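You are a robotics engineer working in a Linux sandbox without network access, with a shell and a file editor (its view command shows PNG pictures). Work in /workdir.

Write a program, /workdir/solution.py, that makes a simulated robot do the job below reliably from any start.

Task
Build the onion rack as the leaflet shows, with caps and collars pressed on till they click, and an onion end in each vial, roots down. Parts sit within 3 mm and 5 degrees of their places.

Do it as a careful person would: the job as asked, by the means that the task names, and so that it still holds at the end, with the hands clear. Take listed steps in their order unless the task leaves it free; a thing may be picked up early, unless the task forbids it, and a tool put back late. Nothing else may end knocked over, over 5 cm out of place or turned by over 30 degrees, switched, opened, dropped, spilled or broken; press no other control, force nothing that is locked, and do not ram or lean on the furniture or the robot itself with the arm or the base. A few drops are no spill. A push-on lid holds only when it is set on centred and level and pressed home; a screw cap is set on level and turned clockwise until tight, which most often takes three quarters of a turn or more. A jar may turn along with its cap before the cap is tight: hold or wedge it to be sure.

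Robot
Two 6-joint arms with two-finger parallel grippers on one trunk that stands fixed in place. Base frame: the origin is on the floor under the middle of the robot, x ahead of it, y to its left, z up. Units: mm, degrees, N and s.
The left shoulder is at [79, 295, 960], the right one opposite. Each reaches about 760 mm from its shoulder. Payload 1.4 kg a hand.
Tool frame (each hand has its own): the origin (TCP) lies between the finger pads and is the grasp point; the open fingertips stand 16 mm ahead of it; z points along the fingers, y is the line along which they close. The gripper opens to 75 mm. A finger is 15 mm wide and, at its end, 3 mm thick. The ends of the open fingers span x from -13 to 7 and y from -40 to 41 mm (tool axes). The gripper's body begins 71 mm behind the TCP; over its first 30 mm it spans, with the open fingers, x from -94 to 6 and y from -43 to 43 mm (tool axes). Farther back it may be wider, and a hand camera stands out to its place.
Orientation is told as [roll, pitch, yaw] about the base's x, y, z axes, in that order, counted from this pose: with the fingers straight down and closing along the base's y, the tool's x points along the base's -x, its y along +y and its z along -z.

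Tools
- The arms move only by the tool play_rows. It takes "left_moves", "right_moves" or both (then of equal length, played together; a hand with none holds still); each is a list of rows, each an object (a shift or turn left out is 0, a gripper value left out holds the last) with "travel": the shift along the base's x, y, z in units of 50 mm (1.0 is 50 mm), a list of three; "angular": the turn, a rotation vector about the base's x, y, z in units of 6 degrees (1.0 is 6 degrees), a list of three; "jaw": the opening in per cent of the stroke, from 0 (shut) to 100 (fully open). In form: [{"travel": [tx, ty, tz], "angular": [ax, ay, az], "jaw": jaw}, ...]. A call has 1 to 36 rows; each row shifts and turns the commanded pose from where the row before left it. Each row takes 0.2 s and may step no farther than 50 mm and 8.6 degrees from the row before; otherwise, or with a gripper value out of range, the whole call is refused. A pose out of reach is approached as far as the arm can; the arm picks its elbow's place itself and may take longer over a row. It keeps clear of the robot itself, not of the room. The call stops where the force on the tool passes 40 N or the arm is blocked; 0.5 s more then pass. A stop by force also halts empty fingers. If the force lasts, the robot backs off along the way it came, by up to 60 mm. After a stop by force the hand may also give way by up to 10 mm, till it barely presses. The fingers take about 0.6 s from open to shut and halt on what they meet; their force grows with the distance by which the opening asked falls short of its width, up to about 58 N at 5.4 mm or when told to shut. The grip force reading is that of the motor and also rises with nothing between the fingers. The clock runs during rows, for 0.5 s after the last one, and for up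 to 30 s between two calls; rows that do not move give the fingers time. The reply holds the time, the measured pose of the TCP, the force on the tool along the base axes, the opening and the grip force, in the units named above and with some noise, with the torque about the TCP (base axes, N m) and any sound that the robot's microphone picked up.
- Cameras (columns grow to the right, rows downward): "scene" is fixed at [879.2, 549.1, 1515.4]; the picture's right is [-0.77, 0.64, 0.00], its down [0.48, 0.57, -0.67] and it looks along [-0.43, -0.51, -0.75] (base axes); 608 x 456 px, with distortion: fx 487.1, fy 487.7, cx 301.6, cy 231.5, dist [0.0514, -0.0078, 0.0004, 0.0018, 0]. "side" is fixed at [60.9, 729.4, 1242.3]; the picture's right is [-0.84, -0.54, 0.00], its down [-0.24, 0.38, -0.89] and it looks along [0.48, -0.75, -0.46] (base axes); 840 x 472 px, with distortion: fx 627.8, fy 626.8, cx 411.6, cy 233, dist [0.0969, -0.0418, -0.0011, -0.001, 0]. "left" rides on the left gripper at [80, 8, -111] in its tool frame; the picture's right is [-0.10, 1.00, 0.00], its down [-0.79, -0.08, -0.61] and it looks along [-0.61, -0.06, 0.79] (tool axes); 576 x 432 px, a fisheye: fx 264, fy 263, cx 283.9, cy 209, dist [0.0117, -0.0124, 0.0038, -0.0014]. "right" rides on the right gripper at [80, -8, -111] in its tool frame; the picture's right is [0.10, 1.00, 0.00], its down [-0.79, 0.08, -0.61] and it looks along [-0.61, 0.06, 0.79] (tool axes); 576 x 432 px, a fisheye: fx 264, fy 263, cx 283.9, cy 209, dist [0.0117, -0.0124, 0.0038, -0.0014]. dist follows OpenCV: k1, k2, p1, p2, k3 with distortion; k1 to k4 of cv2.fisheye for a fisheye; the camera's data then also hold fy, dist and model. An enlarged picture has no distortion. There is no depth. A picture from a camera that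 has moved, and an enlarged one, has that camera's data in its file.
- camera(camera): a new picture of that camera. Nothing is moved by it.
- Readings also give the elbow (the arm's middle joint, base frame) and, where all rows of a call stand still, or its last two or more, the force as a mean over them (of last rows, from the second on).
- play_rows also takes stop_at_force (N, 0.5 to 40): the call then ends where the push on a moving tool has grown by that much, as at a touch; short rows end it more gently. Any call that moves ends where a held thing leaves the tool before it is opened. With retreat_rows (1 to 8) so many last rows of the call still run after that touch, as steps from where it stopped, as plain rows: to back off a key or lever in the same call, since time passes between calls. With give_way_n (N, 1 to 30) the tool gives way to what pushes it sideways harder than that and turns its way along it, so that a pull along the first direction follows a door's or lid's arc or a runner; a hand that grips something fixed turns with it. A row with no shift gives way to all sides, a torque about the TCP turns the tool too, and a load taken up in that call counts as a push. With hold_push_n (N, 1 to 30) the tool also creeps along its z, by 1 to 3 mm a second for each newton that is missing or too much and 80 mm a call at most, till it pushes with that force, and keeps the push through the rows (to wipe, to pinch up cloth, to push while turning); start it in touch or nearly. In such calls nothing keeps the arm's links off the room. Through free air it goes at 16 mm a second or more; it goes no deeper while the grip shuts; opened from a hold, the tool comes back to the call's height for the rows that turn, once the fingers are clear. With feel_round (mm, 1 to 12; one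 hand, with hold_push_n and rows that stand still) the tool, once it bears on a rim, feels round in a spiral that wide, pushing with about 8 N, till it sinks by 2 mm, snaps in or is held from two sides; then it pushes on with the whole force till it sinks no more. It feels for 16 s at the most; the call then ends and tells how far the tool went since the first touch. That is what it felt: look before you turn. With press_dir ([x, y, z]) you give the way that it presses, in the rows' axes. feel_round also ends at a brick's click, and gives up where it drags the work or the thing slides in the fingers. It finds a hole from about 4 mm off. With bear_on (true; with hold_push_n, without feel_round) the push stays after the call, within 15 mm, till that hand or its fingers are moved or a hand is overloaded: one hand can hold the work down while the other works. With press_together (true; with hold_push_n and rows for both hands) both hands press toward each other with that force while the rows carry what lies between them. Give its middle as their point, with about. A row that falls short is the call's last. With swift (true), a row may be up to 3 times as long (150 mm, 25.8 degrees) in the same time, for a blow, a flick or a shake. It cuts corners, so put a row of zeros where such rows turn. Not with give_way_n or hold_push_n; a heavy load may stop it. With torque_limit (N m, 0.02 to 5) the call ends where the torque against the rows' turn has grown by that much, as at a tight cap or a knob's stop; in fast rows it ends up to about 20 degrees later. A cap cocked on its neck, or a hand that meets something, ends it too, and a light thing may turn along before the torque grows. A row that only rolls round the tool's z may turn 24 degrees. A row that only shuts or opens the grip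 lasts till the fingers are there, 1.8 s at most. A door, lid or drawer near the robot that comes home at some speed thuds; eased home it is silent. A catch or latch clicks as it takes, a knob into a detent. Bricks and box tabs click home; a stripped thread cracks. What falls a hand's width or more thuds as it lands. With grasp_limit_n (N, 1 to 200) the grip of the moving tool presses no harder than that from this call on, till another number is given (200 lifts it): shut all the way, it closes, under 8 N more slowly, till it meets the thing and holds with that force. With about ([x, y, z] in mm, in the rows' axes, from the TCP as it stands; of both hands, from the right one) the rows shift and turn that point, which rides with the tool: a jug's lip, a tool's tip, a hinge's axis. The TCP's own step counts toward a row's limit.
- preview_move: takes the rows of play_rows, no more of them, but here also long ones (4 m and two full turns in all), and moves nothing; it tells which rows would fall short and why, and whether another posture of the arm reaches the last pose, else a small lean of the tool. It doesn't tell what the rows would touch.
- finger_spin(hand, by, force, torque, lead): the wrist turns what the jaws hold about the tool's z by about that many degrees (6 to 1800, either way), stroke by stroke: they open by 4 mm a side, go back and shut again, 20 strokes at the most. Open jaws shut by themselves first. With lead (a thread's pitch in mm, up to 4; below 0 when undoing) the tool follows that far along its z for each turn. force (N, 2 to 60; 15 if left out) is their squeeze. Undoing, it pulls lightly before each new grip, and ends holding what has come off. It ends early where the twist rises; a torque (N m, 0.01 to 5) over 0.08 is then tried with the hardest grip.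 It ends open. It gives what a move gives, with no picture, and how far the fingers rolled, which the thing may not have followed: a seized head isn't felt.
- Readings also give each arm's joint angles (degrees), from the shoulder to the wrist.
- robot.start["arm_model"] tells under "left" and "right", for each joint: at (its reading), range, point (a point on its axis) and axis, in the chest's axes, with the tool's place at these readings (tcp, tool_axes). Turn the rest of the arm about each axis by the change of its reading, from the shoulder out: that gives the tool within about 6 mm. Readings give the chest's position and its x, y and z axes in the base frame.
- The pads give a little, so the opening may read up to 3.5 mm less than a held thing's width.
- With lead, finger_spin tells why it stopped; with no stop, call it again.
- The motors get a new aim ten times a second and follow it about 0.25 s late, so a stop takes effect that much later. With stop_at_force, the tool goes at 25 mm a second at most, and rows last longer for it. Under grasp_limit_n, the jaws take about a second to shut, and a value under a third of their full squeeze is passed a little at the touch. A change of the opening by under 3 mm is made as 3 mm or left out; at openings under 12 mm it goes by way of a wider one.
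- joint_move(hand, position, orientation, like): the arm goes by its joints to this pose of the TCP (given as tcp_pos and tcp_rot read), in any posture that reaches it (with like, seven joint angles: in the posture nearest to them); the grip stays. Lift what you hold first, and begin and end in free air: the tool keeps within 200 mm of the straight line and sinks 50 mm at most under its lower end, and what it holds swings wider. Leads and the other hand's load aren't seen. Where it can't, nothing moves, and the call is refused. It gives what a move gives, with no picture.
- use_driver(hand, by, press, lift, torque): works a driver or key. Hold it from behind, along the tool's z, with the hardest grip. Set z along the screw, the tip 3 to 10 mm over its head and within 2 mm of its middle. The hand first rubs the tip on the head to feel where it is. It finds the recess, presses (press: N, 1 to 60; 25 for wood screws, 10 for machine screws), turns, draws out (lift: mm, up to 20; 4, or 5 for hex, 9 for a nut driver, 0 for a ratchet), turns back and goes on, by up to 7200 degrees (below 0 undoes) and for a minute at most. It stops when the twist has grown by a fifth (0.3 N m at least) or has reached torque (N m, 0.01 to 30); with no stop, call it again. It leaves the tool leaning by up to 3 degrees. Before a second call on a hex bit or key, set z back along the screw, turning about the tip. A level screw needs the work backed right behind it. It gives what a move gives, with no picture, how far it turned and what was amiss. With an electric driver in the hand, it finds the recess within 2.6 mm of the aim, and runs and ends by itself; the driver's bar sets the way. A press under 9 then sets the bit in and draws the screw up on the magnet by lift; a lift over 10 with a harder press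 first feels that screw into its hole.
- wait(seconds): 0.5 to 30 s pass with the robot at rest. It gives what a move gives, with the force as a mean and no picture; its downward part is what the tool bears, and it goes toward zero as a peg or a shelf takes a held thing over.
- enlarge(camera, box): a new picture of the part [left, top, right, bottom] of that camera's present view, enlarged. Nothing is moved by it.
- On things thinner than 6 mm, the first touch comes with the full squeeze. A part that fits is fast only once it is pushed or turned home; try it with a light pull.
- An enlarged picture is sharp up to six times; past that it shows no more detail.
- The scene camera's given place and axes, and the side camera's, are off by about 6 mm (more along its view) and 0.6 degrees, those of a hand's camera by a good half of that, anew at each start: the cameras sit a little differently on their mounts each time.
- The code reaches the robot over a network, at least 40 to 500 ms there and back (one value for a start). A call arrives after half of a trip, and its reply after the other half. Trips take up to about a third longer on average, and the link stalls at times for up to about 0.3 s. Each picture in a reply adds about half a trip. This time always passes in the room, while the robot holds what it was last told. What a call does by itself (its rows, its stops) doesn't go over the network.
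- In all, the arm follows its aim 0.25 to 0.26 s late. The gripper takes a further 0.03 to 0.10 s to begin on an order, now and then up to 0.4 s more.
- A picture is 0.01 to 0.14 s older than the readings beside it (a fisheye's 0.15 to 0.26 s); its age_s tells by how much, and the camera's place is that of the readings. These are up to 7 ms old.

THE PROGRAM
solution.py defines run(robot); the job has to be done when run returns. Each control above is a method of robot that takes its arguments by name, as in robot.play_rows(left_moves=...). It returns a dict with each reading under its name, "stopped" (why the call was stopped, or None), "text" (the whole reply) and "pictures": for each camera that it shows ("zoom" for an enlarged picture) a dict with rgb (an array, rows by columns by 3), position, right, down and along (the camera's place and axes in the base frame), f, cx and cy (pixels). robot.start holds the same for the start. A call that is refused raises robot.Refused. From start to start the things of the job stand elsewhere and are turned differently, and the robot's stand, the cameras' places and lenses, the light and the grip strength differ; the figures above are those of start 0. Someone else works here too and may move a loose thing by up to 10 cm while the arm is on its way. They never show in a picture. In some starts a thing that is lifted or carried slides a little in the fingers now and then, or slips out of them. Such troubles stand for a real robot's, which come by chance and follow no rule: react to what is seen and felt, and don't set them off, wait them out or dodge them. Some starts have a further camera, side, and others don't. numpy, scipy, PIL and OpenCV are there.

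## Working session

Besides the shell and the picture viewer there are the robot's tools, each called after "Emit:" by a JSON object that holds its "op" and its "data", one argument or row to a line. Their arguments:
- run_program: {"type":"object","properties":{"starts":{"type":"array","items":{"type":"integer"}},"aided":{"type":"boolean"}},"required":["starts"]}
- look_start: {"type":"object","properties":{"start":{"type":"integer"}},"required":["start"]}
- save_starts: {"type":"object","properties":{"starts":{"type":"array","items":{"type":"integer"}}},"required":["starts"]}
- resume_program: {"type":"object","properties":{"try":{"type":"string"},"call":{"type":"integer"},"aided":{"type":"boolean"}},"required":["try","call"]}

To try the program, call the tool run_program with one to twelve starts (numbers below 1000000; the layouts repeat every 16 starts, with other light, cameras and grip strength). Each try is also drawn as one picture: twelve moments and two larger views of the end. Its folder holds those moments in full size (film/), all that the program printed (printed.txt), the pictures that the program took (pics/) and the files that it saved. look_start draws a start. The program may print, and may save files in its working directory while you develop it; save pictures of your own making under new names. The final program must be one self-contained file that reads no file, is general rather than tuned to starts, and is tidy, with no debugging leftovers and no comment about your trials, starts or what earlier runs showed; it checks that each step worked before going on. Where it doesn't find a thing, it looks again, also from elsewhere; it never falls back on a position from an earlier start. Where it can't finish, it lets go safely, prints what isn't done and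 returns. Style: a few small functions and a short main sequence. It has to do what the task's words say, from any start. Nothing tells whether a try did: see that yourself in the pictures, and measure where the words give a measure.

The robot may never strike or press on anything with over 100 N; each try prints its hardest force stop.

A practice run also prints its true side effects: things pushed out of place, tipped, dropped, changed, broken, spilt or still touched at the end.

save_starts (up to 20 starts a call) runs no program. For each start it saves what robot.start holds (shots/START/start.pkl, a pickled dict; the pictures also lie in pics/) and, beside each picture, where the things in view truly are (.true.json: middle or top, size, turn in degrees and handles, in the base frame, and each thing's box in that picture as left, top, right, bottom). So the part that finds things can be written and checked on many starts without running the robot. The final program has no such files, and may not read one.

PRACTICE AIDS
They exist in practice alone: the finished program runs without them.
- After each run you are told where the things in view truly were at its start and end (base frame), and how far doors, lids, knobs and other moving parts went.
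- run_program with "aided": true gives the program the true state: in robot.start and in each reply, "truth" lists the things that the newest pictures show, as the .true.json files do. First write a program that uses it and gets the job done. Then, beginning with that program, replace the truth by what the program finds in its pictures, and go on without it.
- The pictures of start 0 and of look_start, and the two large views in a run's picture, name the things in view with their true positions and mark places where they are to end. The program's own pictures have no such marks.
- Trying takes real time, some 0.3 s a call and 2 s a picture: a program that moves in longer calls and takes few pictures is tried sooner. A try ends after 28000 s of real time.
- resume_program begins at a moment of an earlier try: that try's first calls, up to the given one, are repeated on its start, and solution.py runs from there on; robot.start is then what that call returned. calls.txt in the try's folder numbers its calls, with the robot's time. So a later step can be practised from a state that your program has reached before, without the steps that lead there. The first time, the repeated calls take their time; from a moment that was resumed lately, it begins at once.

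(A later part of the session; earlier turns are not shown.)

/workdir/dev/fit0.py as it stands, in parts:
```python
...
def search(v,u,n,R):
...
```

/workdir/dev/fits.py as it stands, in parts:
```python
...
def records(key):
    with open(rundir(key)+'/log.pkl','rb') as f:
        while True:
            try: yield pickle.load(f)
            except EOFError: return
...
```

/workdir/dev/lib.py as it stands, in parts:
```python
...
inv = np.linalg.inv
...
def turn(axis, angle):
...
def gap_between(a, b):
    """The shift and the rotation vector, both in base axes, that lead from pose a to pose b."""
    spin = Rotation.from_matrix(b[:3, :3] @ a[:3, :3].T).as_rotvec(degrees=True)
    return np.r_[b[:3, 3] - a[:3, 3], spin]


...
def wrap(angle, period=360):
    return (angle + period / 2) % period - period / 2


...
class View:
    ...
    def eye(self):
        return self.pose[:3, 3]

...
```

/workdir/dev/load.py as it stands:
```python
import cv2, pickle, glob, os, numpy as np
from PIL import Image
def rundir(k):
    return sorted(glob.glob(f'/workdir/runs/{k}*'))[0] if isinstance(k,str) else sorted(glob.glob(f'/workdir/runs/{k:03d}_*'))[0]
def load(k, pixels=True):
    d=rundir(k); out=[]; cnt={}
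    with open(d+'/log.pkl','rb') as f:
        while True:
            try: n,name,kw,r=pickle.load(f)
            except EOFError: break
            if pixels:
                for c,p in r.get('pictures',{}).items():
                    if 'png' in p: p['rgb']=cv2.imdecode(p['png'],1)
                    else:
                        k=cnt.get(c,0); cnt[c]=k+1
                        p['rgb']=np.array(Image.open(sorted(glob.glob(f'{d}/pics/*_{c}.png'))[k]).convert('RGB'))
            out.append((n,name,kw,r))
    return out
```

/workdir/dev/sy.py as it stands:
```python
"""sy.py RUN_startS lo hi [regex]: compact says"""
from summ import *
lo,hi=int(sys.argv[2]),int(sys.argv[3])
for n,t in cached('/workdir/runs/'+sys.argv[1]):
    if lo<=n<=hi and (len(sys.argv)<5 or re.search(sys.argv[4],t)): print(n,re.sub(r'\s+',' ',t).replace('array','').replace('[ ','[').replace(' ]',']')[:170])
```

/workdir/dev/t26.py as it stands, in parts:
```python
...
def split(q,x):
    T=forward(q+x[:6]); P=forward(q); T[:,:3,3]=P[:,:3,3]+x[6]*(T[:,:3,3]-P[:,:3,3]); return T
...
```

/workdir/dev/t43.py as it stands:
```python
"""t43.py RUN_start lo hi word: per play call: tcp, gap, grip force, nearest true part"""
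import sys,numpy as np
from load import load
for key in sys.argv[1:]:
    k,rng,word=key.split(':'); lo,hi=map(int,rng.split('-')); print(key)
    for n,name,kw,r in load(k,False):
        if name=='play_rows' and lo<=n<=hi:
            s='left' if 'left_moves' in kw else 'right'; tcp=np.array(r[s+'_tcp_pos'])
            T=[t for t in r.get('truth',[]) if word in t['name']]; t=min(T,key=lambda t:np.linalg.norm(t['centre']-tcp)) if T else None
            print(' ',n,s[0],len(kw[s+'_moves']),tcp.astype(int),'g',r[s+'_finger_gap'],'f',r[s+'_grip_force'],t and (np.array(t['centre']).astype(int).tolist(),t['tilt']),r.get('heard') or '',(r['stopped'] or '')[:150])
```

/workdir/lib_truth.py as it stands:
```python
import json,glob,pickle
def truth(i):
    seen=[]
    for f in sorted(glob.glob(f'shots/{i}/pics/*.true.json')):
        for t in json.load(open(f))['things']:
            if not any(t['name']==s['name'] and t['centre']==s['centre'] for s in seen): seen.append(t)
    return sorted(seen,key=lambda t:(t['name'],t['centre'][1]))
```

```bash
cd /workdir/dev; export OMP_NUM_THREADS=1 OPENBLAS_NUM_THREADS=1; cat t37.py; python3 t37.py 017 019 022 023
```

```text
"""rail picks: how far rail and hand move (forward, up) in the last descent and on closing"""
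import sys,re,glob,os,numpy as np
from fits import records
for d in sorted(sum((glob.glob('/workdir/runs/%s*'%k) for k in sys.argv[1:]),[])):
    key=os.path.basename(d); C=[]; kind=None
    for n,name,kw,r in records(key):
        if name=='note' and kw.get('text','').startswith('PLAN'):
            kind=kw['text'].split()[1]; p=re.search(r'pitch (\S+)>',kw['text']).group(1)
            if kind=='cap': break
        if name=='play_rows':
            s='left' if 'left_moves' in kw else 'right'; T=[t for t in r['truth'] if 'rail' in t['name']]
            C.append((np.array(r[s+'_tcp_pos']),T and np.array(T[0]['centre']),T and T[0]['tilt']))
            if 'grasp_limit_n' in kw and kind=='rail':
                f=lambda v:'%+.0f,%+.0f'%(v[0],v[2])
                print(key[-2:],'p'+p,'descent hand',f(C[-2][0]-C[-3][0]),'rail',f(C[-2][1]-C[-4][1]),'| close hand',f(C[-1][0]-C[-2][0]),'rail',f(C[-1][1]-C[-2][1]),'tilt',C[-1][2],'gap',r[s+'_finger_gap'])
32 p45 descent hand +1,-4 rail +0,+0 | close hand +3,+1 rail +2,+1 tilt 1 gap 21.3
33 p21 descent hand -2,-13 rail +0,+0 | close hand +1,+1 rail +2,+0 tilt 0 gap 28.1
34 p21 descent hand +1,-4 rail +0,+0 | close hand +2,+1 rail +3,+0 tilt 0 gap 26.7
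35 p30 descent hand +1,-6 rail +2,+0 | close hand +1,+1 rail +6,+0 tilt 1 gap 28.9
36 p15 descent hand -0,-8 rail +0,+0 | close hand -0,-2 rail +1,+0 tilt 0 gap 29.0
36 p15 descent hand +1,-10 rail +0,+0 | close hand +1,+0 rail +1,+0 tilt 0 gap 29.0
36 p15 descent hand -0,-10 rail +0,+0 | close hand +1,+0 rail +1,+0 tilt 0 gap 29.0
36 p15 descent hand +3,-6 rail +0,+0 | close hand +1,+1 rail +3,+0 tilt 0 gap 26.9
37 p45 descent hand +7,-2 rail +1,+0 | close hand -1,+1 rail +0,+0 tilt 0 gap 0.0
37 p45 descent hand -2,-18 rail +4,+0 | close hand +6,+9 rail +12,+8 tilt 21 gap 25.7
38 p18 descent hand -5,-20 rail +0,+0 | close hand +1,+0 rail +3,+0 tilt 0 gap 28.9
39 p30 descent hand +1,-7 rail +0,+0 | close hand +1,+3 rail -3,+1 tilt 3 gap 25.6
40 p27 descent hand -1,-11 rail +0,+0 | close hand +0,-0 rail +2,+0 tilt 0 gap 28.6
41 p24 descent hand -3,-15 rail +0,+0 | close hand +1,+0 rail +1,+0 tilt 0 gap 28.0
42 p21 descent hand -2,-14 rail +0,+0 | close hand +0,+0 rail +2,+0 tilt 0 gap 28.2
43 p30 descent hand -4,-18 rail +0,+0 | close hand +2,+1 rail +3,+0 tilt 1 gap 28.6
44 p27 descent hand +0,-9 rail +0,+0 | close hand +1,-1 rail -4,+0 tilt 1 gap 25.8
45 p36 descent hand +5,-2 rail -1,+0 | close hand +3,+2 rail +12,+0 tilt 0 gap 21.4
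45 p45 descent hand +2,-4 rail +0,+0 | close hand +9,+14 rail +17,+11 tilt 26 gap 23.9
46 p33 descent hand -2,-10 rail +0,+0 | close hand +2,+3 rail +3,+3 tilt 6 gap 26.3
47 p30 descent hand +2,-3 rail +0,+0 | close hand +0,+0 rail +3,+0 tilt 1 gap 26.1
49 p21 descent hand -8,-18 rail +0,+0 | close hand +0,+0 rail +1,+0 tilt 0 gap 27.8
50 p18 descent hand -2,-10 rail +0,+0 | close hand +0,+0 rail +3,+0 tilt 0 gap 28.2
51 p27 descent hand -1,-8 rail +0,+0 | close hand +4,+1 rail +0,+0 tilt 0 gap 27.9
52 p15 descent hand +0,-11 rail +0,+0 | close hand +2,-1 rail +2,+0 tilt 0 gap 29.3
53 p42 descent hand +3,-15 rail +0,+0 | close hand +8,+9 rail +10,+8 tilt 19 gap 26.7
54 p21 descent hand -2,-17 rail +0,+0 | close hand +0,+0 rail +0,+0 tilt 0 gap 28.4
55 p33 descent hand +0,-8 rail +0,+0 | close hand +1,+2 rail -1,+1 tilt 2 gap 28.7
56 p27 descent hand -0,-11 rail +0,+0 | close hand -0,+0 rail -1,+0 tilt 0 gap 28.2
57 p24 descent hand -1,-4 rail +0,+0 | close hand +0,+0 rail +2,+0 tilt 0 gap 26.6
61 p36 descent hand +0,-14 rail +0,+0 | close hand +3,+4 rail +8,+3 tilt 7 gap 28.0
61 p42 descent hand -6,-29 rail +0,+0 | close hand +4,+6 rail +7,+7 tilt 12 gap 30.0
63 p27 descent hand +6,+7 rail -1,+0 | close hand +1,+3 rail +3,+2 tilt 4 gap 23.8
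48 p42 descent hand -1,-15 rail +0,+0 | close hand +8,+13 rail +5,+10 tilt 24 gap 23.4
48 p45 descent hand +2,-1 rail +0,+0 | close hand +13,+17 rail +19,+14 tilt 36 gap 21.4
48 p48 descent hand +5,-4 rail +0,+0 | close hand +11,+16 rail +10,+13 tilt 34 gap 21.4
48 p48 descent hand +3,-4 rail +0,+0 | close hand +4,+4 rail -6,+0 tilt 0 gap 21.4
48 p51 descent hand +0,-4 rail +0,+0 | close hand +8,+10 rail +6,+7 tilt 19 gap 21.4
48 p54 descent hand +3,-7 rail +0,+0 | close hand +4,+5 rail +5,+1 tilt 1 gap 21.4
48 p54 descent hand +4,-3 rail -1,+0 | close hand +8,+12 rail +11,+11 tilt 40 gap 21.8
64 p42 descent hand +1,-1 rail +0,+0 | close hand +11,+14 rail +8,+11 tilt 27 gap 21.4
64 p45 descent hand -1,-7 rail +0,+0 | close hand +12,+15 rail +16,+13 tilt 34 gap 21.4
64 p48 descent hand +3,-3 rail +0,+0 | close hand +5,+17 rail +5,+12 tilt 32 gap 21.4
64 p51 descent hand +1,+1 rail +0,+0 | close hand +1,+3 rail -6,+1 tilt 2 gap 21.2
64 p51 descent hand +2,+1 rail +0,+0 | close hand +4,+15 rail +8,+9 tilt 20 gap 21.2
64 p54 descent hand +2,+1 rail +0,+0 | close hand +4,+4 rail +2,+0 tilt 0 gap 21.2
64 p54 descent hand +1,-10 rail +0,+0 | close hand +2,+3 rail -2,+0 tilt 0 gap 21.2
64 p54 descent hand -2,-19 rail +0,+0 | close hand +2,+2 rail -8,+0 tilt 0 gap 21.2
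64 p54 descent hand +1,-6 rail +0,+0 | close hand +2,+4 rail -2,+0 tilt 0 gap 21.2
66 p18 descent hand -1,-10 rail +0,+0 | close hand +0,+0 rail +1,+0 tilt 0 gap 28.0
67 p27 descent hand -2,-11 rail +0,+0 | close hand +0,+0 rail -2,+0 tilt 0 gap 29.7
67 p6 descent hand +1,-11 rail +0,+0 | close hand -1,+1 rail +2,+0 tilt 1 gap 26.0
69 p42 descent hand +3,-3 rail +0,+0 | close hand +5,+8 rail +8,+8 tilt 19 gap 25.9
71 p33 descent hand -3,-16 rail +0,+0 | close hand +2,+2 rail -1,+1 tilt 2 gap 28.1
74 p21 descent hand -0,-11 rail +1,+0 | close hand +0,+0 rail -3,+0 tilt 0 gap 28.8
75 p30 descent hand -2,-13 rail +0,+0 | close hand +1,-0 rail -1,+0 tilt 0 gap 27.9
76 p27 descent hand +3,+0 rail +0,+0 | close hand +1,+1 rail -1,+0 tilt 0 gap 27.7
77 p36 descent hand +3,-3 rail +0,+0 | close hand +6,+8 rail +7,+6 tilt 13 gap 25.3
78 p33 descent hand -0,-10 rail +0,+0 | close hand +2,+2 rail +2,+2 tilt 4 gap 27.8
78 p30 descent hand +2,-2 rail +0,+0 | close hand +0,-1 rail +1,+0 tilt 0 gap 28.3
79 p30 descent hand +1,-12 rail +0,+0 | close hand +2,+2 rail +5,+3 tilt 6 gap 24.2
```

```bash
cd /workdir; grep -n "grasp_limit" runs/023_start64/calls.txt | cut -c1-60 | head -14; grep -n "grasp_limit" runs/023_start48/calls.txt | cut -c1-60| head -12; head -3 runs/023_start64/calls.txt | cut -c1-200; cat build.sh; cat dev/hooks.py | head -70; cd dev; python3 t43.py 017_start32:100-135:rail 2>&1 | cut -c1-170 | head -40
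```

```text
1 2.2 s play_rows
2 5.0 s play_rows
3 5.3 s enlarge
#!/bin/bash
# usage: build.sh [extra dev files...]  -> solution.py ; dev/lib.py holds the sources alone
cd /workdir; cat src/*.py > dev/lib.py; cat dev/lib.py "$@" > solution.py; python3 -m py_compile solution.py


# ---- development hooks
import time as _time
np.set_printoptions(precision=1, suppress=True, linewidth=200)
KINDS = {'slate base': 'base', 'square post': 'post', 'vial rail': 'rail', 'growing vial': 'vial', 'green onion end': 'onion', 'post cap': 'cap', 'vial collar': 'collar'}
_dbg = dict(robot=None, quiet=True, bench=None)


def say(*a):
    _dbg['robot'].note(what='say', text=' '.join(str(x) for x in a))


def _wrap(name):
    def deco(g):
        f = globals()[name]
        globals()[name] = lambda *a, **k: g(f, *a, **k)
    return deco


@_wrap('refit')
def _(f, view, things, others, pivot, spread, reach, turns=(0,), least=0.0):
    before = [(t.kind, t.pose, t.solids) for t in things]
    share = f(view, things, others, pivot, spread, reach, turns, least)
    move = things[0].pose @ inv(before[0][1])
    _dbg['robot'].note(what='align', pose=view.pose, things=before, others=[(t.kind, t.pose, t.solids) for t in others],
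                       pivot=pivot, spread=spread, reach=reach, move=move, share=share, pic=view.number, tool=view.tool, gap=view.gap)
    _dbg['last'] = share, gap_between(pivot, move @ pivot)
    return share


_view = Arm.view
def _numbered(self, picture):
    view = _view(self, picture); view.number = self.robot.n; view.tool = view.pose @ inv(self.mount); view.gap = self.gap
    return view
Arm.view = _numbered


def _true(arm, kind, near):
    T = [t for t in arm.reply.get('truth', []) if KINDS.get(t['name']) == kind]
    B = [t for t in arm.reply.get('truth', []) if t['name'] == 'slate base']
    if B: _dbg['B'] = B[0]
    if not T or 'B' not in _dbg or not _dbg['bench'].rack: return None
    base = _dbg['bench'].rack[0].pose
    B = shift(*_dbg['B']['centre'][:2], 740) @ turn('z', _dbg['B']['yaw'])
    if B[:3, 0] @ base[:3, 0] < 0: B = B @ turn('z', 180)
    W = base @ inv(B)
    t = min(T, key=lambda t: norm(carry(W, [t['centre']])[0] - near))
    d = carry(W, [t['centre']])[0] - near
    return (d, t['tilt']) if norm(d) < 150 else None


@_wrap('calibrate')
def _(f, arm, base):
    base, views = f(arm, base)
    _dbg['robot'].note(what='cal', side=arm.side, zero=arm.zero, flex=arm.flex, mount=arm.mount, foot=arm.foot, base=base, offset=arm.offset)
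    say('CAL', arm.side, 'zero', arm.zero, 'offset', gap_between(np.eye(4), arm.offset), 'foot', gap_between(arm.shoulder, arm.foot), 'shares', np.round(_dbg.pop('bases', []), 2).tolist())
    return base, views


@_wrap('fit_base')
def _(f, *a):
    r = f(*a); _dbg.setdefault('bases', []).append(r[0]); return r


@_wrap('take_stock')
def _(f, bench, views):
    t0 = _time.process_time(); f(bench, views)
    _dbg['robot'].note(what='stock', views=[(v.number, v.pose, v.tool, v.gap) for v in views], things=[(t.kind, t.pose, t.solids) for t in bench.things()], table=(bench.table.pose, bench.table.solids), rack=len(bench.rack))
    say('STOCK %.0fs' % (_time.process_time() - t0), 'base', bench.rack[0].middle, np.round(_dbg.pop('bases', []), 2).tolist(), 'rack', len(bench.rack), *['%s%s' % (t.kind, t.middle.astype(int)[:2].tolist()) for t in bench.loose])
017_start32:100-135:rail
  100 l 8 [534   8 883] g 50.3 f 0.0 ([526, -50, 774], 0)  
  102 l 19 [516 306 808] g 40.3 f 0.0 ([526, -50, 774], 0)  
  104 l 7 [508 301 777] g 40.3 f 0.1 ([526, -50, 774], 0)  
  106 l 4 [507 298 764] g 40.3 f 0.1 ([526, -50, 774], 0)  
  107 l 4 [507 301 757] g 40.3 f 0.0 ([526, -50, 774], 0)  
  108 l 6 [507 303 757] g 22.8 f 58.5 ([526, -50, 774], 0)  
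  109 l 7 [506 303 783] g 22.8 f 57.7 ([526, -50, 774], 0)  
  110 l 17 [520  86 884] g 22.6 f 57.8 ([526, -50, 774], 0)  
  112 l 16 [475 284 790] g 22.4 f 58.2 ([526, -50, 774], 0)  
  114 l 5 [473 284 772] g 22.4 f 57.7 ([526, -50, 774], 0)  
  115 l 3 [473 285 764] g 22.4 f 58.4 ([526, -50, 774], 0)  
  116 l 5 [473 284 759] g 22.4 f 58.1 ([526, -50, 774], 0)  
  117 l 2 [475 286 760] g 22.4 f 57.8 ([526, -50, 774], 0)  
  118 l 2 [475 286 760] g 40.3 f 0.1 ([526, -50, 774], 0)  
  119 l 8 [473 287 792] g 40.3 f 0.0 ([526, -50, 774], 0)  
  120 l 17 [418  68 970] g 75.0 f 0.0 ([526, -50, 774], 0)  
  122 l 14 [469 307 976] g 75.0 f 0.1 ([526, -50, 774], 0)  
  124 l 9 [350 348 948] g 75.0 f 0.1 ([526, -50, 774], 0)  
  126 l 13 [348 133 947] g 75.0 f 0.0 ([526, -50, 774], 0)  
  128 l 15 [443  77 898] g 75.0 f 0.0 ([526, -50, 774], 0)  
  130 l 10 [474 234 897] g 75.0 f 0.0 ([526, -50, 774], 0)  
  132 l 10 [376 144 966] g 75.0 f 0.0 ([526, -50, 774], 0)  
  134 l 13 [410 -34 899] g 75.0 f 0.0 ([526, -50, 774], 0)  
```

View /workdir/start0/pics/000_scene.png

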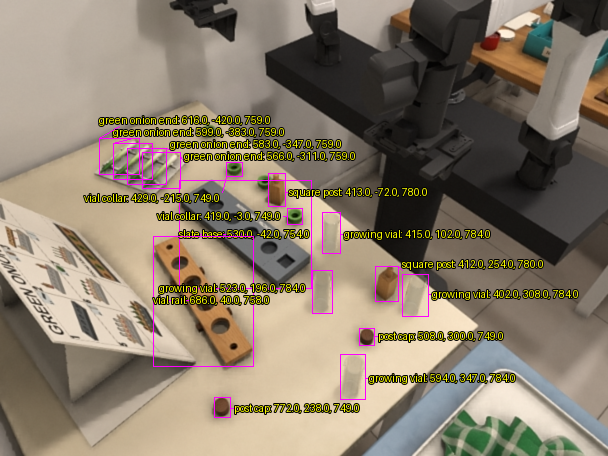

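```bash
cd /workdir/dev; export OMP_NUM_THREADS=1 OPENBLAS_NUM_THREADS=1; cat > t48.py <<'E'
import sys
from fits import records
for key in sys.argv[1:]:
    print(key,[(n,r[('left' if 'left_moves' in kw else 'right')+'_finger_gap']) for n,name,kw,r in records(key) if name=='play_rows' and 'grasp_limit_n' in kw])
E
python3 t48.py 023_start48 023_start64; sed -n 106,113p ../runs/023_start64/calls.txt
cd /workdir; cat > solution.py <<'E'
def show(tag, r):
    t = [t for t in r['truth'] if 'rail' in t['name']]
    print(tag, r['left_tcp_pos'], r['left_tcp_rot'], r['left_finger_gap'], r['left_grip_force'], r['stopped'], t and (t[0]['centre'], t[0]['tilt'], t[0]['yaw']))


def run(robot):
    show('start', robot.start)
    still = [{'travel': [0, 0, 0]}] * 2
    for tag, v, n in ('up', [0, 0, .2], 4), ('up', [0, 0, .3], 4), ('back', [-.6, 0, 0], 5), ('side', [0, .8, 0], 3), ('side', [0, -.8, 0], 3), ('stay', [0, 0, 0], 30), ('stay', [0, 0, 0], 30):
        show(tag, robot.play_rows(left_moves=[{'travel': v}] * n + still))
    robot.camera(camera='left')
    robot.camera(camera='scene')
E
```

```text
023_start48 [(69, 25.0), (90, 25.0), (110, 23.4), (161, 21.4), (212, 21.4), (263, 21.4), (314, 21.4), (365, 21.4), (416, 21.8)]
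023_start64 [(69, 25.2), (90, 25.0), (110, 21.4), (161, 21.4), (212, 21.4), (263, 21.2), (314, 21.2), (365, 21.2), (416, 21.2), (467, 21.2), (518, 21.2)]
106 207.1 s play_rows
107 207.4 s camera
108 209.3 s play_rows
109 210.7 s play_rows
110 212.9 s play_rows
111 214.4 s play_rows
112 217.0 s play_rows
113 221.2 s play_rows
```

Emit:
{"op": "resume_program", "data": {
  "try": "023_start64",
  "call": 110,
  "aided": true
}}

```text
start 64: the program ran to its end; ended at 238 s after 9 calls; force stops 0; side effects: on rail is still touched; picture: runs/024_start64/film.png
truly, at the start (base frame, mm): slate base middle [530.0, -42.0, 754.0], turned -85.0 degrees; square post middle [412.0, 254.0, 780.0], turned -178.0 degrees; square post middle [413.0, -72.0, 780.0], turned -63.0 degrees; vial rail middle [686.0, 41.0, 758.0], turned -96.0 degrees; growing vial middle [402.0, 308.0, 784.0], turned -152.0 degrees; green onion end middle [566.0, -310.0, 759.0], turned -66.0 degrees; growing vial middle [415.0, 102.0, 784.0], turned -112.0 degrees; green onion end middle [583.0, -347.0, 759.0], turned -66.0 degrees; growing vial middle [594.0, 347.0, 784.0], turned -93.0 degrees; green onion end middle [600.0, -383.0, 759.0], turned -66.0 degrees; growing vial middle [523.0, 196.0, 784.0], turned 36.0 degrees; green onion end middle [616.0, -420.0, 759.0], turned -66.0 degrees; post cap middle [508.0, 300.0, 749.0], turned -124.0 degrees; post cap middle [772.0, 239.0, 749.0], turned -21.0 degrees; vial collar middle [419.0, -3.0, 749.0], turned -123.0 degrees; vial collar middle [429.0, -215.0, 749.0], turned -176.0 degrees
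truly, at the end (base frame, mm): slate base middle [530.0, -42.0, 754.0], turned -85.0 degrees; square post middle [517.0, 89.0, 795.0], turned -85.0 degrees; square post middle [542.0, -173.0, 794.0], turned -85.0 degrees; vial rail middle [536.0, 44.0, 828.0], turned -104.0 degrees; growing vial middle [402.0, 308.0, 784.0], turned -152.0 degrees; green onion end middle [566.0, -310.0, 759.0], turned -66.0 degrees; growing vial middle [415.0, 102.0, 784.0], turned -112.0 degrees; green onion end middle [583.0, -347.0, 759.0], turned -66.0 degrees; growing vial middle [594.0, 347.0, 784.0], turned -93.0 degrees; green onion end middle [600.0, -383.0, 759.0], turned -66.0 degrees; growing vial middle [411.0, 186.0, 756.0], turned -19.0 degrees; green onion end middle [616.0, -420.0, 759.0], turned -66.0 degrees; post cap middle [508.0, 300.0, 749.0], turned -124.0 degrees; post cap middle [772.0, 239.0, 749.0], turned -21.0 degrees; vial collar middle [419.0, -3.0, 749.0], turned -123.0 degrees; vial collar middle [429.0, -215.0, 749.0], turned -176.0 degrees
start [699.6, 94.8, 785.3] [3.2, -45.2, -19.3] 21.4 57.7 None ([694.0, 38.0, 769.0], 27, -104.0)
up [681.0, 100.5, 785.5] [2.9, -39.9, -19.0] 21.4 57.8 None ([674.0, 44.0, 766.0], 21, -104.0)
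up [676.5, 102.7, 816.9] [3.0, -38.9, -19.1] 21.4 57.8 None ([669.0, 46.0, 798.0], 20, -104.0)
back [546.3, 101.8, 840.2] [3.8, -43.0, -19.3] 21.4 58.1 None ([543.0, 46.0, 823.0], 25, -104.0)
side [553.8, 215.0, 851.4] [3.1, -45.6, -17.2] 21.4 58.3 None ([553.0, 156.0, 836.0], 27, -102.0)
side [540.2, 99.9, 845.2] [3.8, -42.7, -19.9] 21.4 58.1 None ([536.0, 44.0, 829.0], 24, -104.0)
stay [540.4, 99.8, 845.2] [3.8, -42.7, -19.9] 21.4 58.1 None ([536.0, 44.0, 829.0], 24, -104.0)
stay [540.5, 99.6, 845.1] [3.8, -42.7, -19.9] 21.2 58.5 None ([536.0, 44.0, 828.0], 24, -104.0)
```

```bash
cd /workdir/dev; export OMP_NUM_THREADS=1 OPENBLAS_NUM_THREADS=1; sed -n 70,140p hooks.py | cut -c1-260; cat > t49.py <<'E'
"""rail picks: yaw of the rail relative to the closing axis before and after closing; later load fits"""
import sys,re,glob,os,numpy as np
from fits import records
from lib import *
for d in sorted(sum((glob.glob('/workdir/runs/%s*'%k) for k in sys.argv[1:]),[])):
    key=os.path.basename(d); C=[]; kind=None; out=[]; held=False
    for n,name,kw,r in records(key):
        if name=='note' and kw.get('text','').startswith('PLAN'):
            kind=kw['text'].split()[1]; p=re.search(r'pitch (\S+)>',kw['text']).group(1); held=False
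            if kind=='cap': break
        if name=='note' and kw.get('what')=='align' and held and kw['things'][0][0]=='rail' and len(out[-1])<150:
            out[-1]+=' [%.2f %s]'%(kw['share'],np.round(gap_between(np.eye(4),inv(kw['pivot'])@kw['move']@kw['pivot'])).astype(int))
        if name=='play_rows':
            s='left' if 'left_moves' in kw else 'right'; T=[t for t in r['truth'] if 'rail' in t['name']]
            ro,pi,ya=r[s+'_tcp_rot']; R=turn('z',ya)@turn('y',pi)@turn('x',ro)@turn('y',180)
            C.append((np.degrees(np.arctan2(R[1,1],R[0,1])),T and T[0]['yaw']))
            if 'grasp_limit_n' in kw and kind=='rail':
                held=True
                out.append('%s p%s g%.0f yaw %+.0f>%+.0f'%(key[-2:],p,r[s+'_finger_gap'],wrap(C[-2][1]-C[-2][0],180),wrap(C[-1][1]-C[-1][0],180)))
    for o in out[:2]:
        if int(o.split()[1][1:])>=33 or key[-2:]=='67': print(re.sub(r' +',' ',o))
E
python3 t49.py 019 022 023
```

```text
    say('STOCK %.0fs' % (_time.process_time() - t0), 'base', bench.rack[0].middle, np.round(_dbg.pop('bases', []), 2).tolist(), 'rack', len(bench.rack), *['%s%s' % (t.kind, t.middle.astype(int)[:2].tolist()) for t in bench.loose])


@_wrap('plan')
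def _(f, bench, kind):
    t0 = _time.process_time(); part, m, final = f(bench, kind)
    pitch = lambda p: -np.degrees(np.arctan2(p[2, 0], -p[2, 2]))
    say('PLAN', kind, m.arm.side, 'final' if final else 'relay', part.middle.astype(int), '->', m.goal[:3, 3].astype(int), 'cost %.1f pitch %.0f>%.0f' % (m.cost, pitch(part.pose @ m.grasp), pitch(m.goal @ m.grasp)),
        'hold', m.grasp[:3, 3], 't=%.0f cpu %.0f' % (m.arm.reply['clock'], _time.process_time() - t0))
    return part, m, final


@_wrap('pick')
def _(f, bench, arm, part, grasp):
    before = part.middle; f(bench, arm, part, grasp)
    say('  picked: moved', part.middle - before, 'share %.2f' % _dbg['last'][0], 'gap', arm.gap, 'load', gap_between(inv(grasp), arm.load.pose)[:3], 'true', _true(arm, part.kind, arm.held.middle))


@_wrap('look_at_load')
def _(f, arm, view, others):
    before = arm.load.pose; r = f(arm, view, others); _dbg['load'] = _dbg['last'][0], gap_between(before, arm.load.pose); return r


@_wrap('sight')
def _(f, bench, arm, goal, reach):
    try:
        return f(bench, arm, goal, reach)
    finally:
        say('  sight load %.2f' % _dbg['load'][0], _dbg['load'][1], 'rack %.2f' % _dbg['last'][0], _dbg['last'][1][:3], 'tilt %.0f' % tilt_of(arm.held.pose), 'true', _true(arm, arm.load.kind, arm.held.middle))


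def _traced(name):
    @_wrap(name)
    def _(f, arm, goal, *a):
        r = f(arm, goal, *a)
        say('  ', name, r, 'h %.1f' % height_over(arm, goal), gap_between(goal, arm.held.pose), 'F', arm.reply[arm.side + '_ft_force'], 'gap', arm.gap, 'clicks', arm.clicks,
            'true', _true(arm, arm.load.kind, Thing(arm.load.kind, goal).middle))
        return r


for _n in ('enter', 'sink', 'press'):
    _traced(_n)


@_wrap('check_seat')
def _(f, bench, arm, part):
    n = arm.robot.n
    try:
        f(bench, arm, part)
    finally:
        say('  CHECK', part.kind, '%.2f' % _dbg['last'][0], _dbg['last'][1], 'true', _true(arm, part.kind, part.middle), 'calls', arm.robot.n - n, 'ok' if part in bench.rack else 'REJECTED')


@_wrap('set_down')
def _(f, bench, arm, goal):
    f(bench, arm, goal); part = bench.loose[-1]; say('  set down', part.kind, 'load %.2f' % _dbg['load'][0], _dbg['load'][1], 'true', _true(arm, part.kind, part.middle))


_init = Trouble.__init__
def _trouble(self, text):
    _init(self, text)
    if text != 'out of sight': say('TROUBLE', text)
Trouble.__init__ = _trouble

_Bench = Bench.__init__
def _bench(self, robot):
    _Bench(self, robot); _dbg['bench'] = self
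Bench.__init__ = _bench


@_wrap('run')
45 p36 g21 yaw +2>+2
45 p45 g24 yaw +2>+1 [0.86 [-3 6 0 1 -1 24]] [0.81 [0 0 0 0 0 0]] [0.87 [0 0 0 0 0 0]]
46 p33 g26 yaw -1>-1 [0.84 [-1 1 0 0 0 5]] [0.82 [0 0 0 0 0 0]] [0.84 [0 0 0 0 0 0]]
53 p42 g27 yaw +0>+1 [0.81 [ 0 3 0 1 0 16]] [0.77 [0 0 0 0 0 0]] [0.87 [ 0 -1 0 0 0 0]]
55 p33 g29 yaw +4>+3 [0.80 [ 1 -1 0 0 0 2]] [0.80 [0 0 0 0 0 0]] [0.84 [1 0 0 0 0 0]]
61 p36 g28 yaw +2>+2
61 p42 g30 yaw +2>+3 [0.82 [ 1 5 -2 -3 1 10]] [0.82 [0 0 0 0 0 0]] [0.83 [0 0 0 0 0 0]]
48 p42 g23 yaw +11>+3
48 p45 g21 yaw +3>+2
64 p42 g21 yaw +11>+3
64 p45 g21 yaw +3>+3
67 p27 g30 yaw -1>-1 [0.38 [0 0 0 0 0 0]] [0.29 [0 0 0 0 0 0]]
67 p6 g26 yaw -0>-0 [0.87 [ 0 5 0 0 0 -6]] [0.87 [0 0 0 0 0 0]] [0.86 [0 0 0 0 0 0]] [0.86 [0 0 0 0 0 0]] [0.93 [0 0 0 0 0 0]]
69 p42 g26 yaw -0>+0 [0.82 [-1 2 0 1 0 17]] [0.83 [0 0 0 0 0 0]] [0.88 [0 0 0 0 0 0]]
71 p33 g28 yaw +4>+4 [0.83 [2 0 0 0 0 2]] [0.84 [0 0 0 0 0 0]] [0.84 [0 0 0 0 0 0]]
77 p36 g25 yaw +1>+1
78 p33 g28 yaw -1>-1
```

```bash
cd /workdir; sed -n '/^def align/,$p' src/3_vision.py
```

```text
def align(view, things, pivot, spread, reach, others=(), turns=(0,)):
    """Fits things, as one body, to a picture.

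    They may shift and turn about the pivot pose's axes by about spread (three mm, three degrees); they are looked
    for within reach mm and at the given turns about the pivot's z. Returns the motion that puts them right and
    the share of their edges that the picture then confirms.
    """
    scale = view.focal[0] / np.mean([norm(thing.middle - view.eye) for thing in things])
    tight, loose = np.hypot(0.45, 0.17 * scale), max(1.5, scale, reach * scale / 12)

    def motion(x, angle):
        return pivot @ twist(x * spread) @ turn('z', angle) @ inv(pivot)

    def expect(x, angle):
        move = motion(x, angle)
        points, directions, strong = visible_edges(view, [thing.moved(move) for thing in things], others)
        if len(points) < 20:
            raise Trouble('out of sight')
        pixels, across = view.edge_pixels(points, directions)
        rates = [view.project(carry(motion(x + 0.01 * e, angle) @ inv(move), points)) - pixels for e in np.eye(6)]
        return pixels, across, strong, np.stack(rates, 2) / 0.01

    def start(angle):
        pixels, across, strong, rates = expect(np.zeros(6), angle)
        slide, merit = slide_edges(view, pixels, across, strong, reach * scale)
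        rates, wanted = rates.reshape(-1, 6), np.tile(slide, len(pixels))
        stiffness = rates.T @ rates + len(pixels) * (0.5 * loose) ** 2 * np.eye(6)
        return merit + (angle == 0), angle, np.linalg.solve(stiffness, rates.T @ wanted)

    def finish(angle, x):
        for width, tries in (loose, 40), (np.sqrt(loose * tight), 10), (tight, 1):
            pixels, across, strong, rates = expect(x, angle)
            found, rates = view.edges_across(pixels, across, strong, 5 * width), np.einsum('ni,nik->nk', across, rates)
            x, merit, share = settle(x, rates, *found, np.geomspace(width, tight, 4), tries)
        return merit - 0.05 * (angle != 0), float(share), motion(x, angle)

    try:
        fits = [finish(angle, x) for _, angle, x in sorted(map(start, turns), key=lambda first: -first[0])[:4]]
    except Trouble:
        return np.eye(4), 0.0
    _, share, move = max(fits, key=lambda fit: fit[0])
    return move, share


def refit(view, things, others, pivot, spread, reach, turns=(0,), least=0.0):
    """Corrects the poses of things, as one body, if a picture confirms at least a share of their edges. Returns
    the share that it confirms."""
    move, share = align(view, things, pivot, spread, reach, others, turns)
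    if share >= least:
        for thing in things:
            thing.pose = move @ thing.pose
    return share
```

```bash
cd /workdir/dev; export OMP_NUM_THREADS=1 OPENBLAS_NUM_THREADS=1; python3 sy.py 023_start67 95 135 | cut -c1-200; cat t_plan.py
```

```text
95  sight load 0.80 [-0.1 0.2 -0. -0.6 0. -0.5] rack 0.97 [0.4 0.2 0.5] tilt 8 true (([-1.4, 1. , -0.2]), 7)
98  enter True h 0.3 [0.2 -0.4 0.2 -0.2 -0. 0.4] F [-0.2, 1.0, 2.8] gap 25.2 clicks 0 true (([0.4, 1.1, 0.]), 0)
99  sink True h 0.2 [0.2 -0.4 0.1 -0.2 -0. 0.4] F [0.4, 0.1, 2.7] gap 25.2 clicks 0 true (([0.4, 1.1, 0.]), 0)
103  CHECK post 0.82 [-0.6 -0.1 0.6 -0. 0.3 0.5] true (([-0.6, 0.1, -0.]), 0) calls 1 ok
103 PLAN rail right final [614 -85 758] -> [486 -126 812] cost 1.8 pitch 27>27 hold [0. 5.7 14.] t=132 cpu 0
112  picked: moved [-1.3 -0.4 -2.5] share 0.90 gap 29.1 load [-2.1 0. -1.6] true (([-0.2, 1.9, -0.8]), 2)
114 TROUBLE the rail is not in the hand as it was gripped
114  sight load 0.38 [-0. -0. 0. -0. -0. 0.] rack 0.38 [0. 0. 0.] tilt 0 true (([-0.1, 1.9, -5.]), 4)
from dbg import *
import pickle,time,os
from lib_truth import truth
kinds={'slate base':'base','square post':'post','vial rail':'rail','growing vial':'vial','green onion end':'onion','post cap':'cap','vial collar':'collar'}
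def scene(i):
    os.chdir('/workdir'); T=truth(i); st=pickle.load(open(f'shots/{i}/start.pkl','rb')); things=[]
    for t in T:
        k=kinds[t['name']]; P=shift(t['centre'])@turn('z',t['yaw'])
        if k=='onion': P=P@turn('x',-90)
        things.append(Thing(k,P@shift(0,0,-SHAPES[k][-1][4]/2)))
    b=Bench(Fake(st)); b.rack=[t for t in things if t.kind=='base']; b.loose=[t for t in things if t.kind!='base']
    b.table=Thing('table',shift(560,-60,740),[(270,460,0,-100,100)])
    b.fixtures+=[s for p in b.loose if p.kind in STANDS for s in stands_under(p)]
    return b
def describe(p): return '%d/%d'%(np.degrees(np.arctan2(-p[0,1],p[1,1])),np.degrees(np.arctan2(p[2,0],-p[2,2]))*-1)
if __name__=='__main__':
  for i in map(int,sys.argv[1:]) if len(sys.argv)>1 else range(16):
    b=scene(i); out=[]; t0=time.time()
    for kind in (SEATS if not os.environ.get("K") else os.environ["K"].split()):
        out.append('|'+kind)
        for _ in range(10):
            if not b.vacant(kind) or not any(p.kind==kind for p in b.loose): break
            try: p,m,final=plan(b,kind)
            except Trouble as e: out.append('XXX'); break
            out.append('%s%s%.0f(%s>%s)'%('' if final else '*',m.arm.side[0],m.cost,describe(p.pose@m.grasp),describe(m.goal@m.grasp)))
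            b.loose.remove(p); (b.rack if final else b.loose).append(Thing(kind,m.goal if final else raised(m.goal,-3)))
    print(i,*out,'%.1fs'%(time.time()-t0),flush=True)
```

```bash
cd /workdir/dev; export OMP_NUM_THREADS=1 OPENBLAS_NUM_THREADS=1; python3 fits.py 023_start67:114-114 2 1.3; python3 t43.py 023_start67:108-116:rail; sed -n '1,/^def align/p' ../src/3_vision.py
```

```text
023_start67:108-116:rail
  109 r 5 [607 -83 772] g 50.1 f 0.2 ([611, -86, 758], 0)  
  110 r 4 [606 -86 762] g 50.1 f 0.1 ([611, -86, 758], 0)  
  111 r 6 [606 -86 762] g 29.7 f 59.1 ([609, -86, 758], 0)  
  112 r 7 [598 -88 775] g 29.1 f 59.1 ([602, -90, 768], 2)  
  113 r 13 [ 482 -124  877] g 25.8 f 59.5 ([487, -126, 868], 4)  
  115 r 18 [ 271 -377  998] g 25.8 f 59.0 ([271, -378, 988], 24)  
  116 l 17 [421  73 969] g 42.0 f 0.1 ([270, -378, 988], 24)  

# ---------------------------------------------------------------- pictures

def sample(image, pixels, outside=None):
    """The image's values at pixel positions of any shape."""
    flat = pixels.reshape(-1, 2).astype(np.float32)
    grid = np.vstack([flat, np.zeros((-len(flat) % 1024, 2), np.float32)]).reshape(-1, 1024, 2)
    border = cv2.BORDER_REPLICATE if outside is None else cv2.BORDER_CONSTANT
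    values = cv2.remap(image, grid, None, cv2.INTER_LINEAR, borderMode=border, borderValue=outside or 0)
    return values.reshape(-1, *image.shape[2:])[:len(flat)].reshape(*pixels.shape[:-1], *image.shape[2:])


def paint(image, pixels, value, margin):
    """Fills the convex hull of pixel positions, and a margin round it."""
    hull = cv2.convexHull(np.clip(pixels, -3000, 3000).astype(np.int32))
    cv2.fillConvexPoly(image, hull, value)
    cv2.polylines(image, [hull], True, value, margin)


def contrast(slopes, pixels, across):
    """By how much a picture changes more across expected edges than along them."""
    du, dv = (sample(slope, pixels) for slope in slopes)
    cu, cv = across[..., :1], across[..., 1:]
    return norm(du * cu + dv * cv, axis=-1) - norm(dv * cu - du * cv, axis=-1)


class View:
    """A hand camera's picture, wide or enlarged, with the camera's pose and a map of what the hand hides."""

    def __init__(self, picture):
        self.rgb = picture['rgb']
        self.focal = np.array([picture['f'], picture.get('fy', picture['f'])])
        self.centre = np.array([picture['cx'], picture['cy']])
        self.fisheye = picture['dist'] if picture.get('model') == 'fisheye' else None
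        self.pose = frame(np.array([picture['right'], picture['down'], picture['along']]).T, picture['position'])
        self.tone = cv2.GaussianBlur(np.sqrt(self.rgb.astype(np.float32) + 4), (0, 0), 0.8)
        self.blind = np.zeros(self.rgb.shape[:2], np.float32)
        if self.fisheye is not None:
            rows, columns = np.indices(self.blind.shape)
            self.blind[np.hypot(columns - self.centre[0], rows - self.centre[1]) > 1.06 * self.focal[0]] = 1

    @property
    def eye(self):
        return self.pose[:3, 3]

    def project(self, points):
        p = (np.asarray(points, float) - self.eye) @ self.pose[:3, :3]
        if self.fisheye is None:
            return p[..., :2] / np.maximum(p[..., 2:], 1) * self.focal + self.centre
        radius = np.hypot(p[..., 0], p[..., 1]) + 1e-9
        angle = np.minimum(np.arctan2(radius, p[..., 2]), 1.5)
        bent = angle * np.polyval([*self.fisheye[3::-1], 1], angle ** 2)
        return p[..., :2] * (bent / radius)[..., None] * self.focal + self.centre

    def cover(self, points):
        """Marks the convex hull of the points as hidden."""
        paint(self.blind, self.project(points), 1, 2 + int(self.focal[0] / 100))

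    def shows(self, pixels):
        return sample(self.blind, pixels, outside=1) < 0.01

    def edge_pixels(self, points, directions):
        """Where edge points fall in the picture, and the unit vectors across the edges there."""
        pixels = self.project(points)
        along = self.project(points + 0.1 * directions) - pixels
        return pixels, along[:, ::-1] * [-1, 1] / (norm(along, axis=1, keepdims=True) + 1e-9)

    def slopes(self, blur):
        tone = cv2.GaussianBlur(self.tone, (0, 0), blur)
        return cv2.Sobel(tone, -1, 1, 0) * (blur / 4), cv2.Sobel(tone, -1, 0, 1) * (blur / 4)

    def edges_across(self, pixels, across, strong, reach):
        """The few clearest edges of the picture across each expected edge: how far across they lie, and how clear
        they are, from 0 to 1."""
        steps = np.arange(-reach - 1.5, reach + 1.51, 0.5)
        lines = pixels[:, None] + steps[:, None] * across[:, None]
        along = across[:, None, ::-1] * [-1, 1] * max(0.7, self.focal[0] / 600)
        profile = sum(sample(self.tone, lines + k * along) for k in range(-2, 3)) / 5
        slope = norm(profile[:, 2:] - profile[:, :-2], axis=2) / strong
        a, b, c = slope[:, :-2], slope[:, 1:-1], slope[:, 2:]
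        offset = steps[2:-2] + 0.5 * np.clip(0.5 * (a - c) / (a - 2 * b + c - 1e-9), -1, 1)
        peaks = b * (b >= c) * (b > a)
        best = np.argsort(-peaks, axis=1)[:, :6]
        return np.take_along_axis(offset, best, 1), np.minimum(np.take_along_axis(peaks, best, 1), 1)


def visible_edges(view, things, others):
    """The things' edge points that neither they, the others nor the hand hide, and the contrast to expect. Onions lean
    freely in the rack, so they count only on their own."""
    found = []
    for thing in [thing for thing in things if thing.kind != 'onion'] or things:
        points, directions = thing.edges(view.eye)
        shown = view.shows(view.project(points))
        for other in (*things, *others):
            if other is not thing and shown.any():
                shown &= ~other.hides(view.eye, points, -0.15 if other in things else 1.5)
        strong = np.full((shown.sum(), 1), 0.15 if thing.kind == 'vial' else 0.4)
        found.append((points[shown], directions[shown], strong))
    return joined(found)


def slide_edges(view, pixels, across, strong, reach):
    """Slides the expected edges over the picture. Gives the slide at which most of them meet an edge, and its merit."""
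    stride = max(1.5, reach / 12)
    steps = stride * np.arange(-np.ceil(reach / stride), np.ceil(reach / stride) + 1)
    slides = np.stack(np.meshgrid(steps, steps), -1).reshape(-1, 2)
    at = pixels + slides[:, None]
    merit = np.clip(contrast(view.slopes(max(1, 0.6 * stride)), at, across) / strong[:, 0] / 2, -1, 1) * view.shows(at)
    merit = merit.mean(1) * (1 - 0.1 * (norm(slides, axis=1) / (reach + stride)) ** 2)
    return slides[merit.argmax()], merit.max()


def settle(x, rates, offsets, clear, widths, tries):
    """Moves parameters that are expected to be 0 +- 1 till the expected edges lie on edges of the picture, from several
    starts and with ever narrower tolerance. Gives the best outcome, its merit, and the share of confirmed edges."""
    count, tight = len(rates), widths[-1]
    scatter = np.linalg.cholesky(inv(np.eye(6) + rates.T @ rates / (count * (1.5 * widths[0]) ** 2)))
    steps = np.random.default_rng(0).normal(size=(tries, 6)) @ scatter.T * (np.arange(tries) > 0)[:, None]
    for width in np.repeat(widths, 2):
        misses = offsets - (steps @ rates.T)[..., None]
        pulls = clear * np.exp(-0.5 * (misses / width) ** 2)
        weights = pulls / (pulls.sum(2, keepdims=True) + 0.15) * 40 / count / (0.7 * width) ** 2
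        stiffness = (weights.sum(2)[:, None] * rates.T) @ rates + np.eye(6)
        steps = np.linalg.solve(stiffness, ((weights * offsets).sum(2) @ rates - x)[..., None])[..., 0]
    misses = offsets - (steps @ rates.T)[..., None]
    shares = (clear / (1 + (misses / (1.4 * tight)) ** 4)).max(2).mean(1)
    merits = shares - np.minimum((x + steps) ** 2, 16).sum(1) / 150
    best = merits.argmax()
    return x + steps[best], merits[best], shares[best]


def align(view, things, pivot, spread, reach, others=(), turns=(0,)):
```

View /tmp/m1.png

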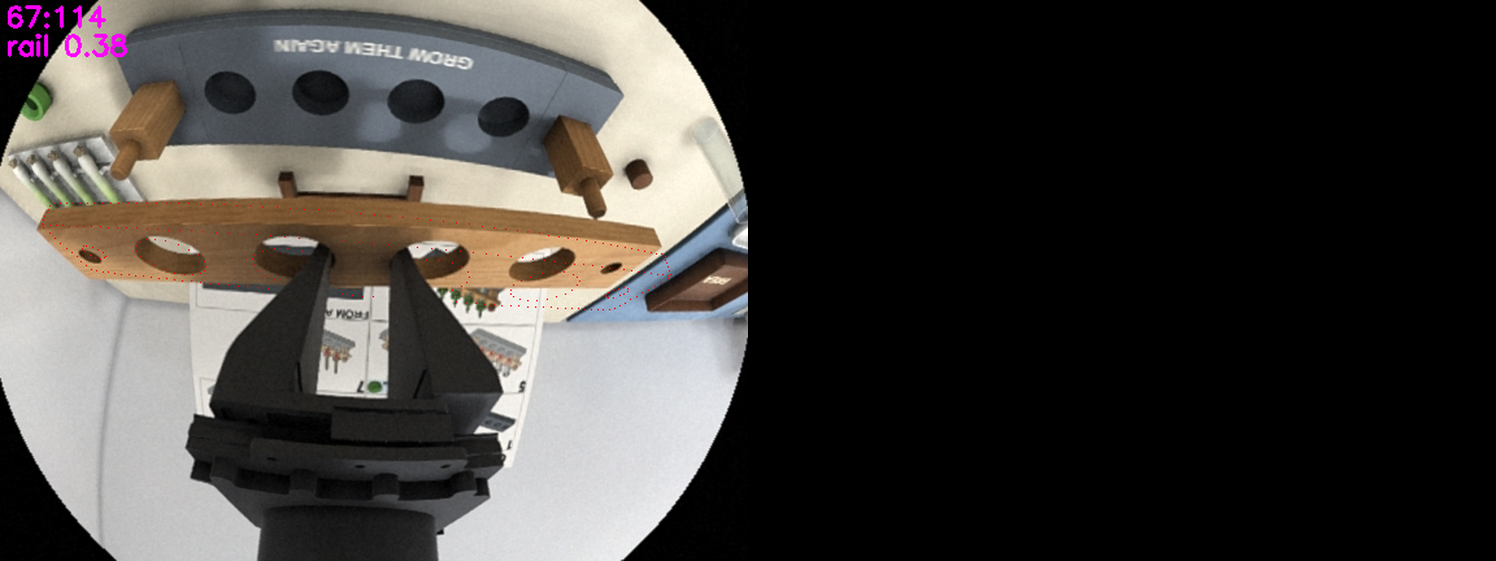

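```bash
cd /workdir/dev; export OMP_NUM_THREADS=1 OPENBLAS_NUM_THREADS=1; cat fits.py | head -40; K=rail python3 t_plan.py | cut -c1-100
cat > t50.py <<'E'
"""redo the first in-hand fit of the rail with other spreads"""
import sys,glob,os,numpy as np
from fits import *
from lib import *
E
```

```text
"""fits.py run calls(comma list or a-b) [cols scale] [-b]: draws the fits (blue before, red after) in the pictures of those calls"""
from dbg import *
import pickle
from load import rundir
def records(key):
    with open(rundir(key)+'/log.pkl','rb') as f:
        while True:
            try: yield pickle.load(f)
            except EOFError: return
def show(key,want):
    pics={}; ims={}; notes={}
    for n,name,kw,r in records(key):
        if name in('camera','enlarge') and n in want:
            pics[n]=p=list(r['pictures'].values())[0]; p['rgb']=cv2.imdecode(p['png'],1); ims[n]=p['rgb'].copy(); cv2.putText(ims[n],key[-2:]+':'+str(n),(4,20),0,.7,(255,0,255),2)
        if name=='note' and kw.get('what')=='align' and kw['pic'] in pics:
            N=notes.setdefault(kw['pic'],{}); k=kw['things'][0][0]
            if k not in N or kw['share']-.12>N[k]['share']: N[k]=kw
    for n,N in notes.items():
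        for line,(k,kw) in enumerate(N.items()):
            v=View(pics[n]); v.pose=kw['pose']
            for piece in hand_pieces(kw['gap']): v.cover(carry(kw['tool'],piece))
            oth=[Thing(*t) for t in kw['others']]
            try:
                if '-b' in sys.argv: draw(v,[Thing(*t) for t in kw['things']],oth,(0,80,255),ims[n])
                draw(v,[Thing(k_,kw['move']@p,s) for k_,p,s in kw['things']],oth,(255,0,0) if line==0 else (255,255,0),ims[n])
            except Exception as e: print(e)
            cv2.putText(ims[n],'%s %.2f'%(k,kw['share']),(4,42+22*line),0,.7,(255,0,255),2)
    return list(ims.values())
if __name__=='__main__':
    ims=[]; a=[]
    for x in sys.argv[1:]:
        if ':' in x:
            key,calls=x.split(':'); want=set()
            for c in calls.split(','):
                lo,_,hi=c.partition('-'); want|=set(range(int(lo),int(hi or lo)+1))
            ims+=show(key,want)
        elif x[0]!='-': a.append(x)
    mont(ims,'/tmp/m1.png',int(a[0]) if a else 4,float(a[1]) if len(a)>1 else .8)
0 |rail l18(-6/42>4/42) 0.1s
1 |rail r1(6/24>-2/24) 0.1s
2 |rail r1(-6/18>-5/18) 0.1s
3 |rail r2(3/27>-2/27) 0.1s
4 |rail r1(10/15>2/15) 0.1s
5 |rail r17(3/39>-6/38) 0.1s
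6 |rail r1(-6/24>6/24) 0.1s
7 |rail r4(6/29>-10/29) 0.1s
8 |rail r2(-1/27>1/27) 0.1s
9 |rail l2(3/24>1/24) 0.1s
10 |rail r1(2/20>6/20) 0.1s
11 |rail r6(0/33>17/33) 0.1s
12 |rail r2(3/27>2/27) 0.1s
13 |rail r11(0/36>-12/36) 0.1s
14 |rail r3(1/29>4/29) 0.1s
15 |rail r3(-2/29>-13/29) 0.1s
```

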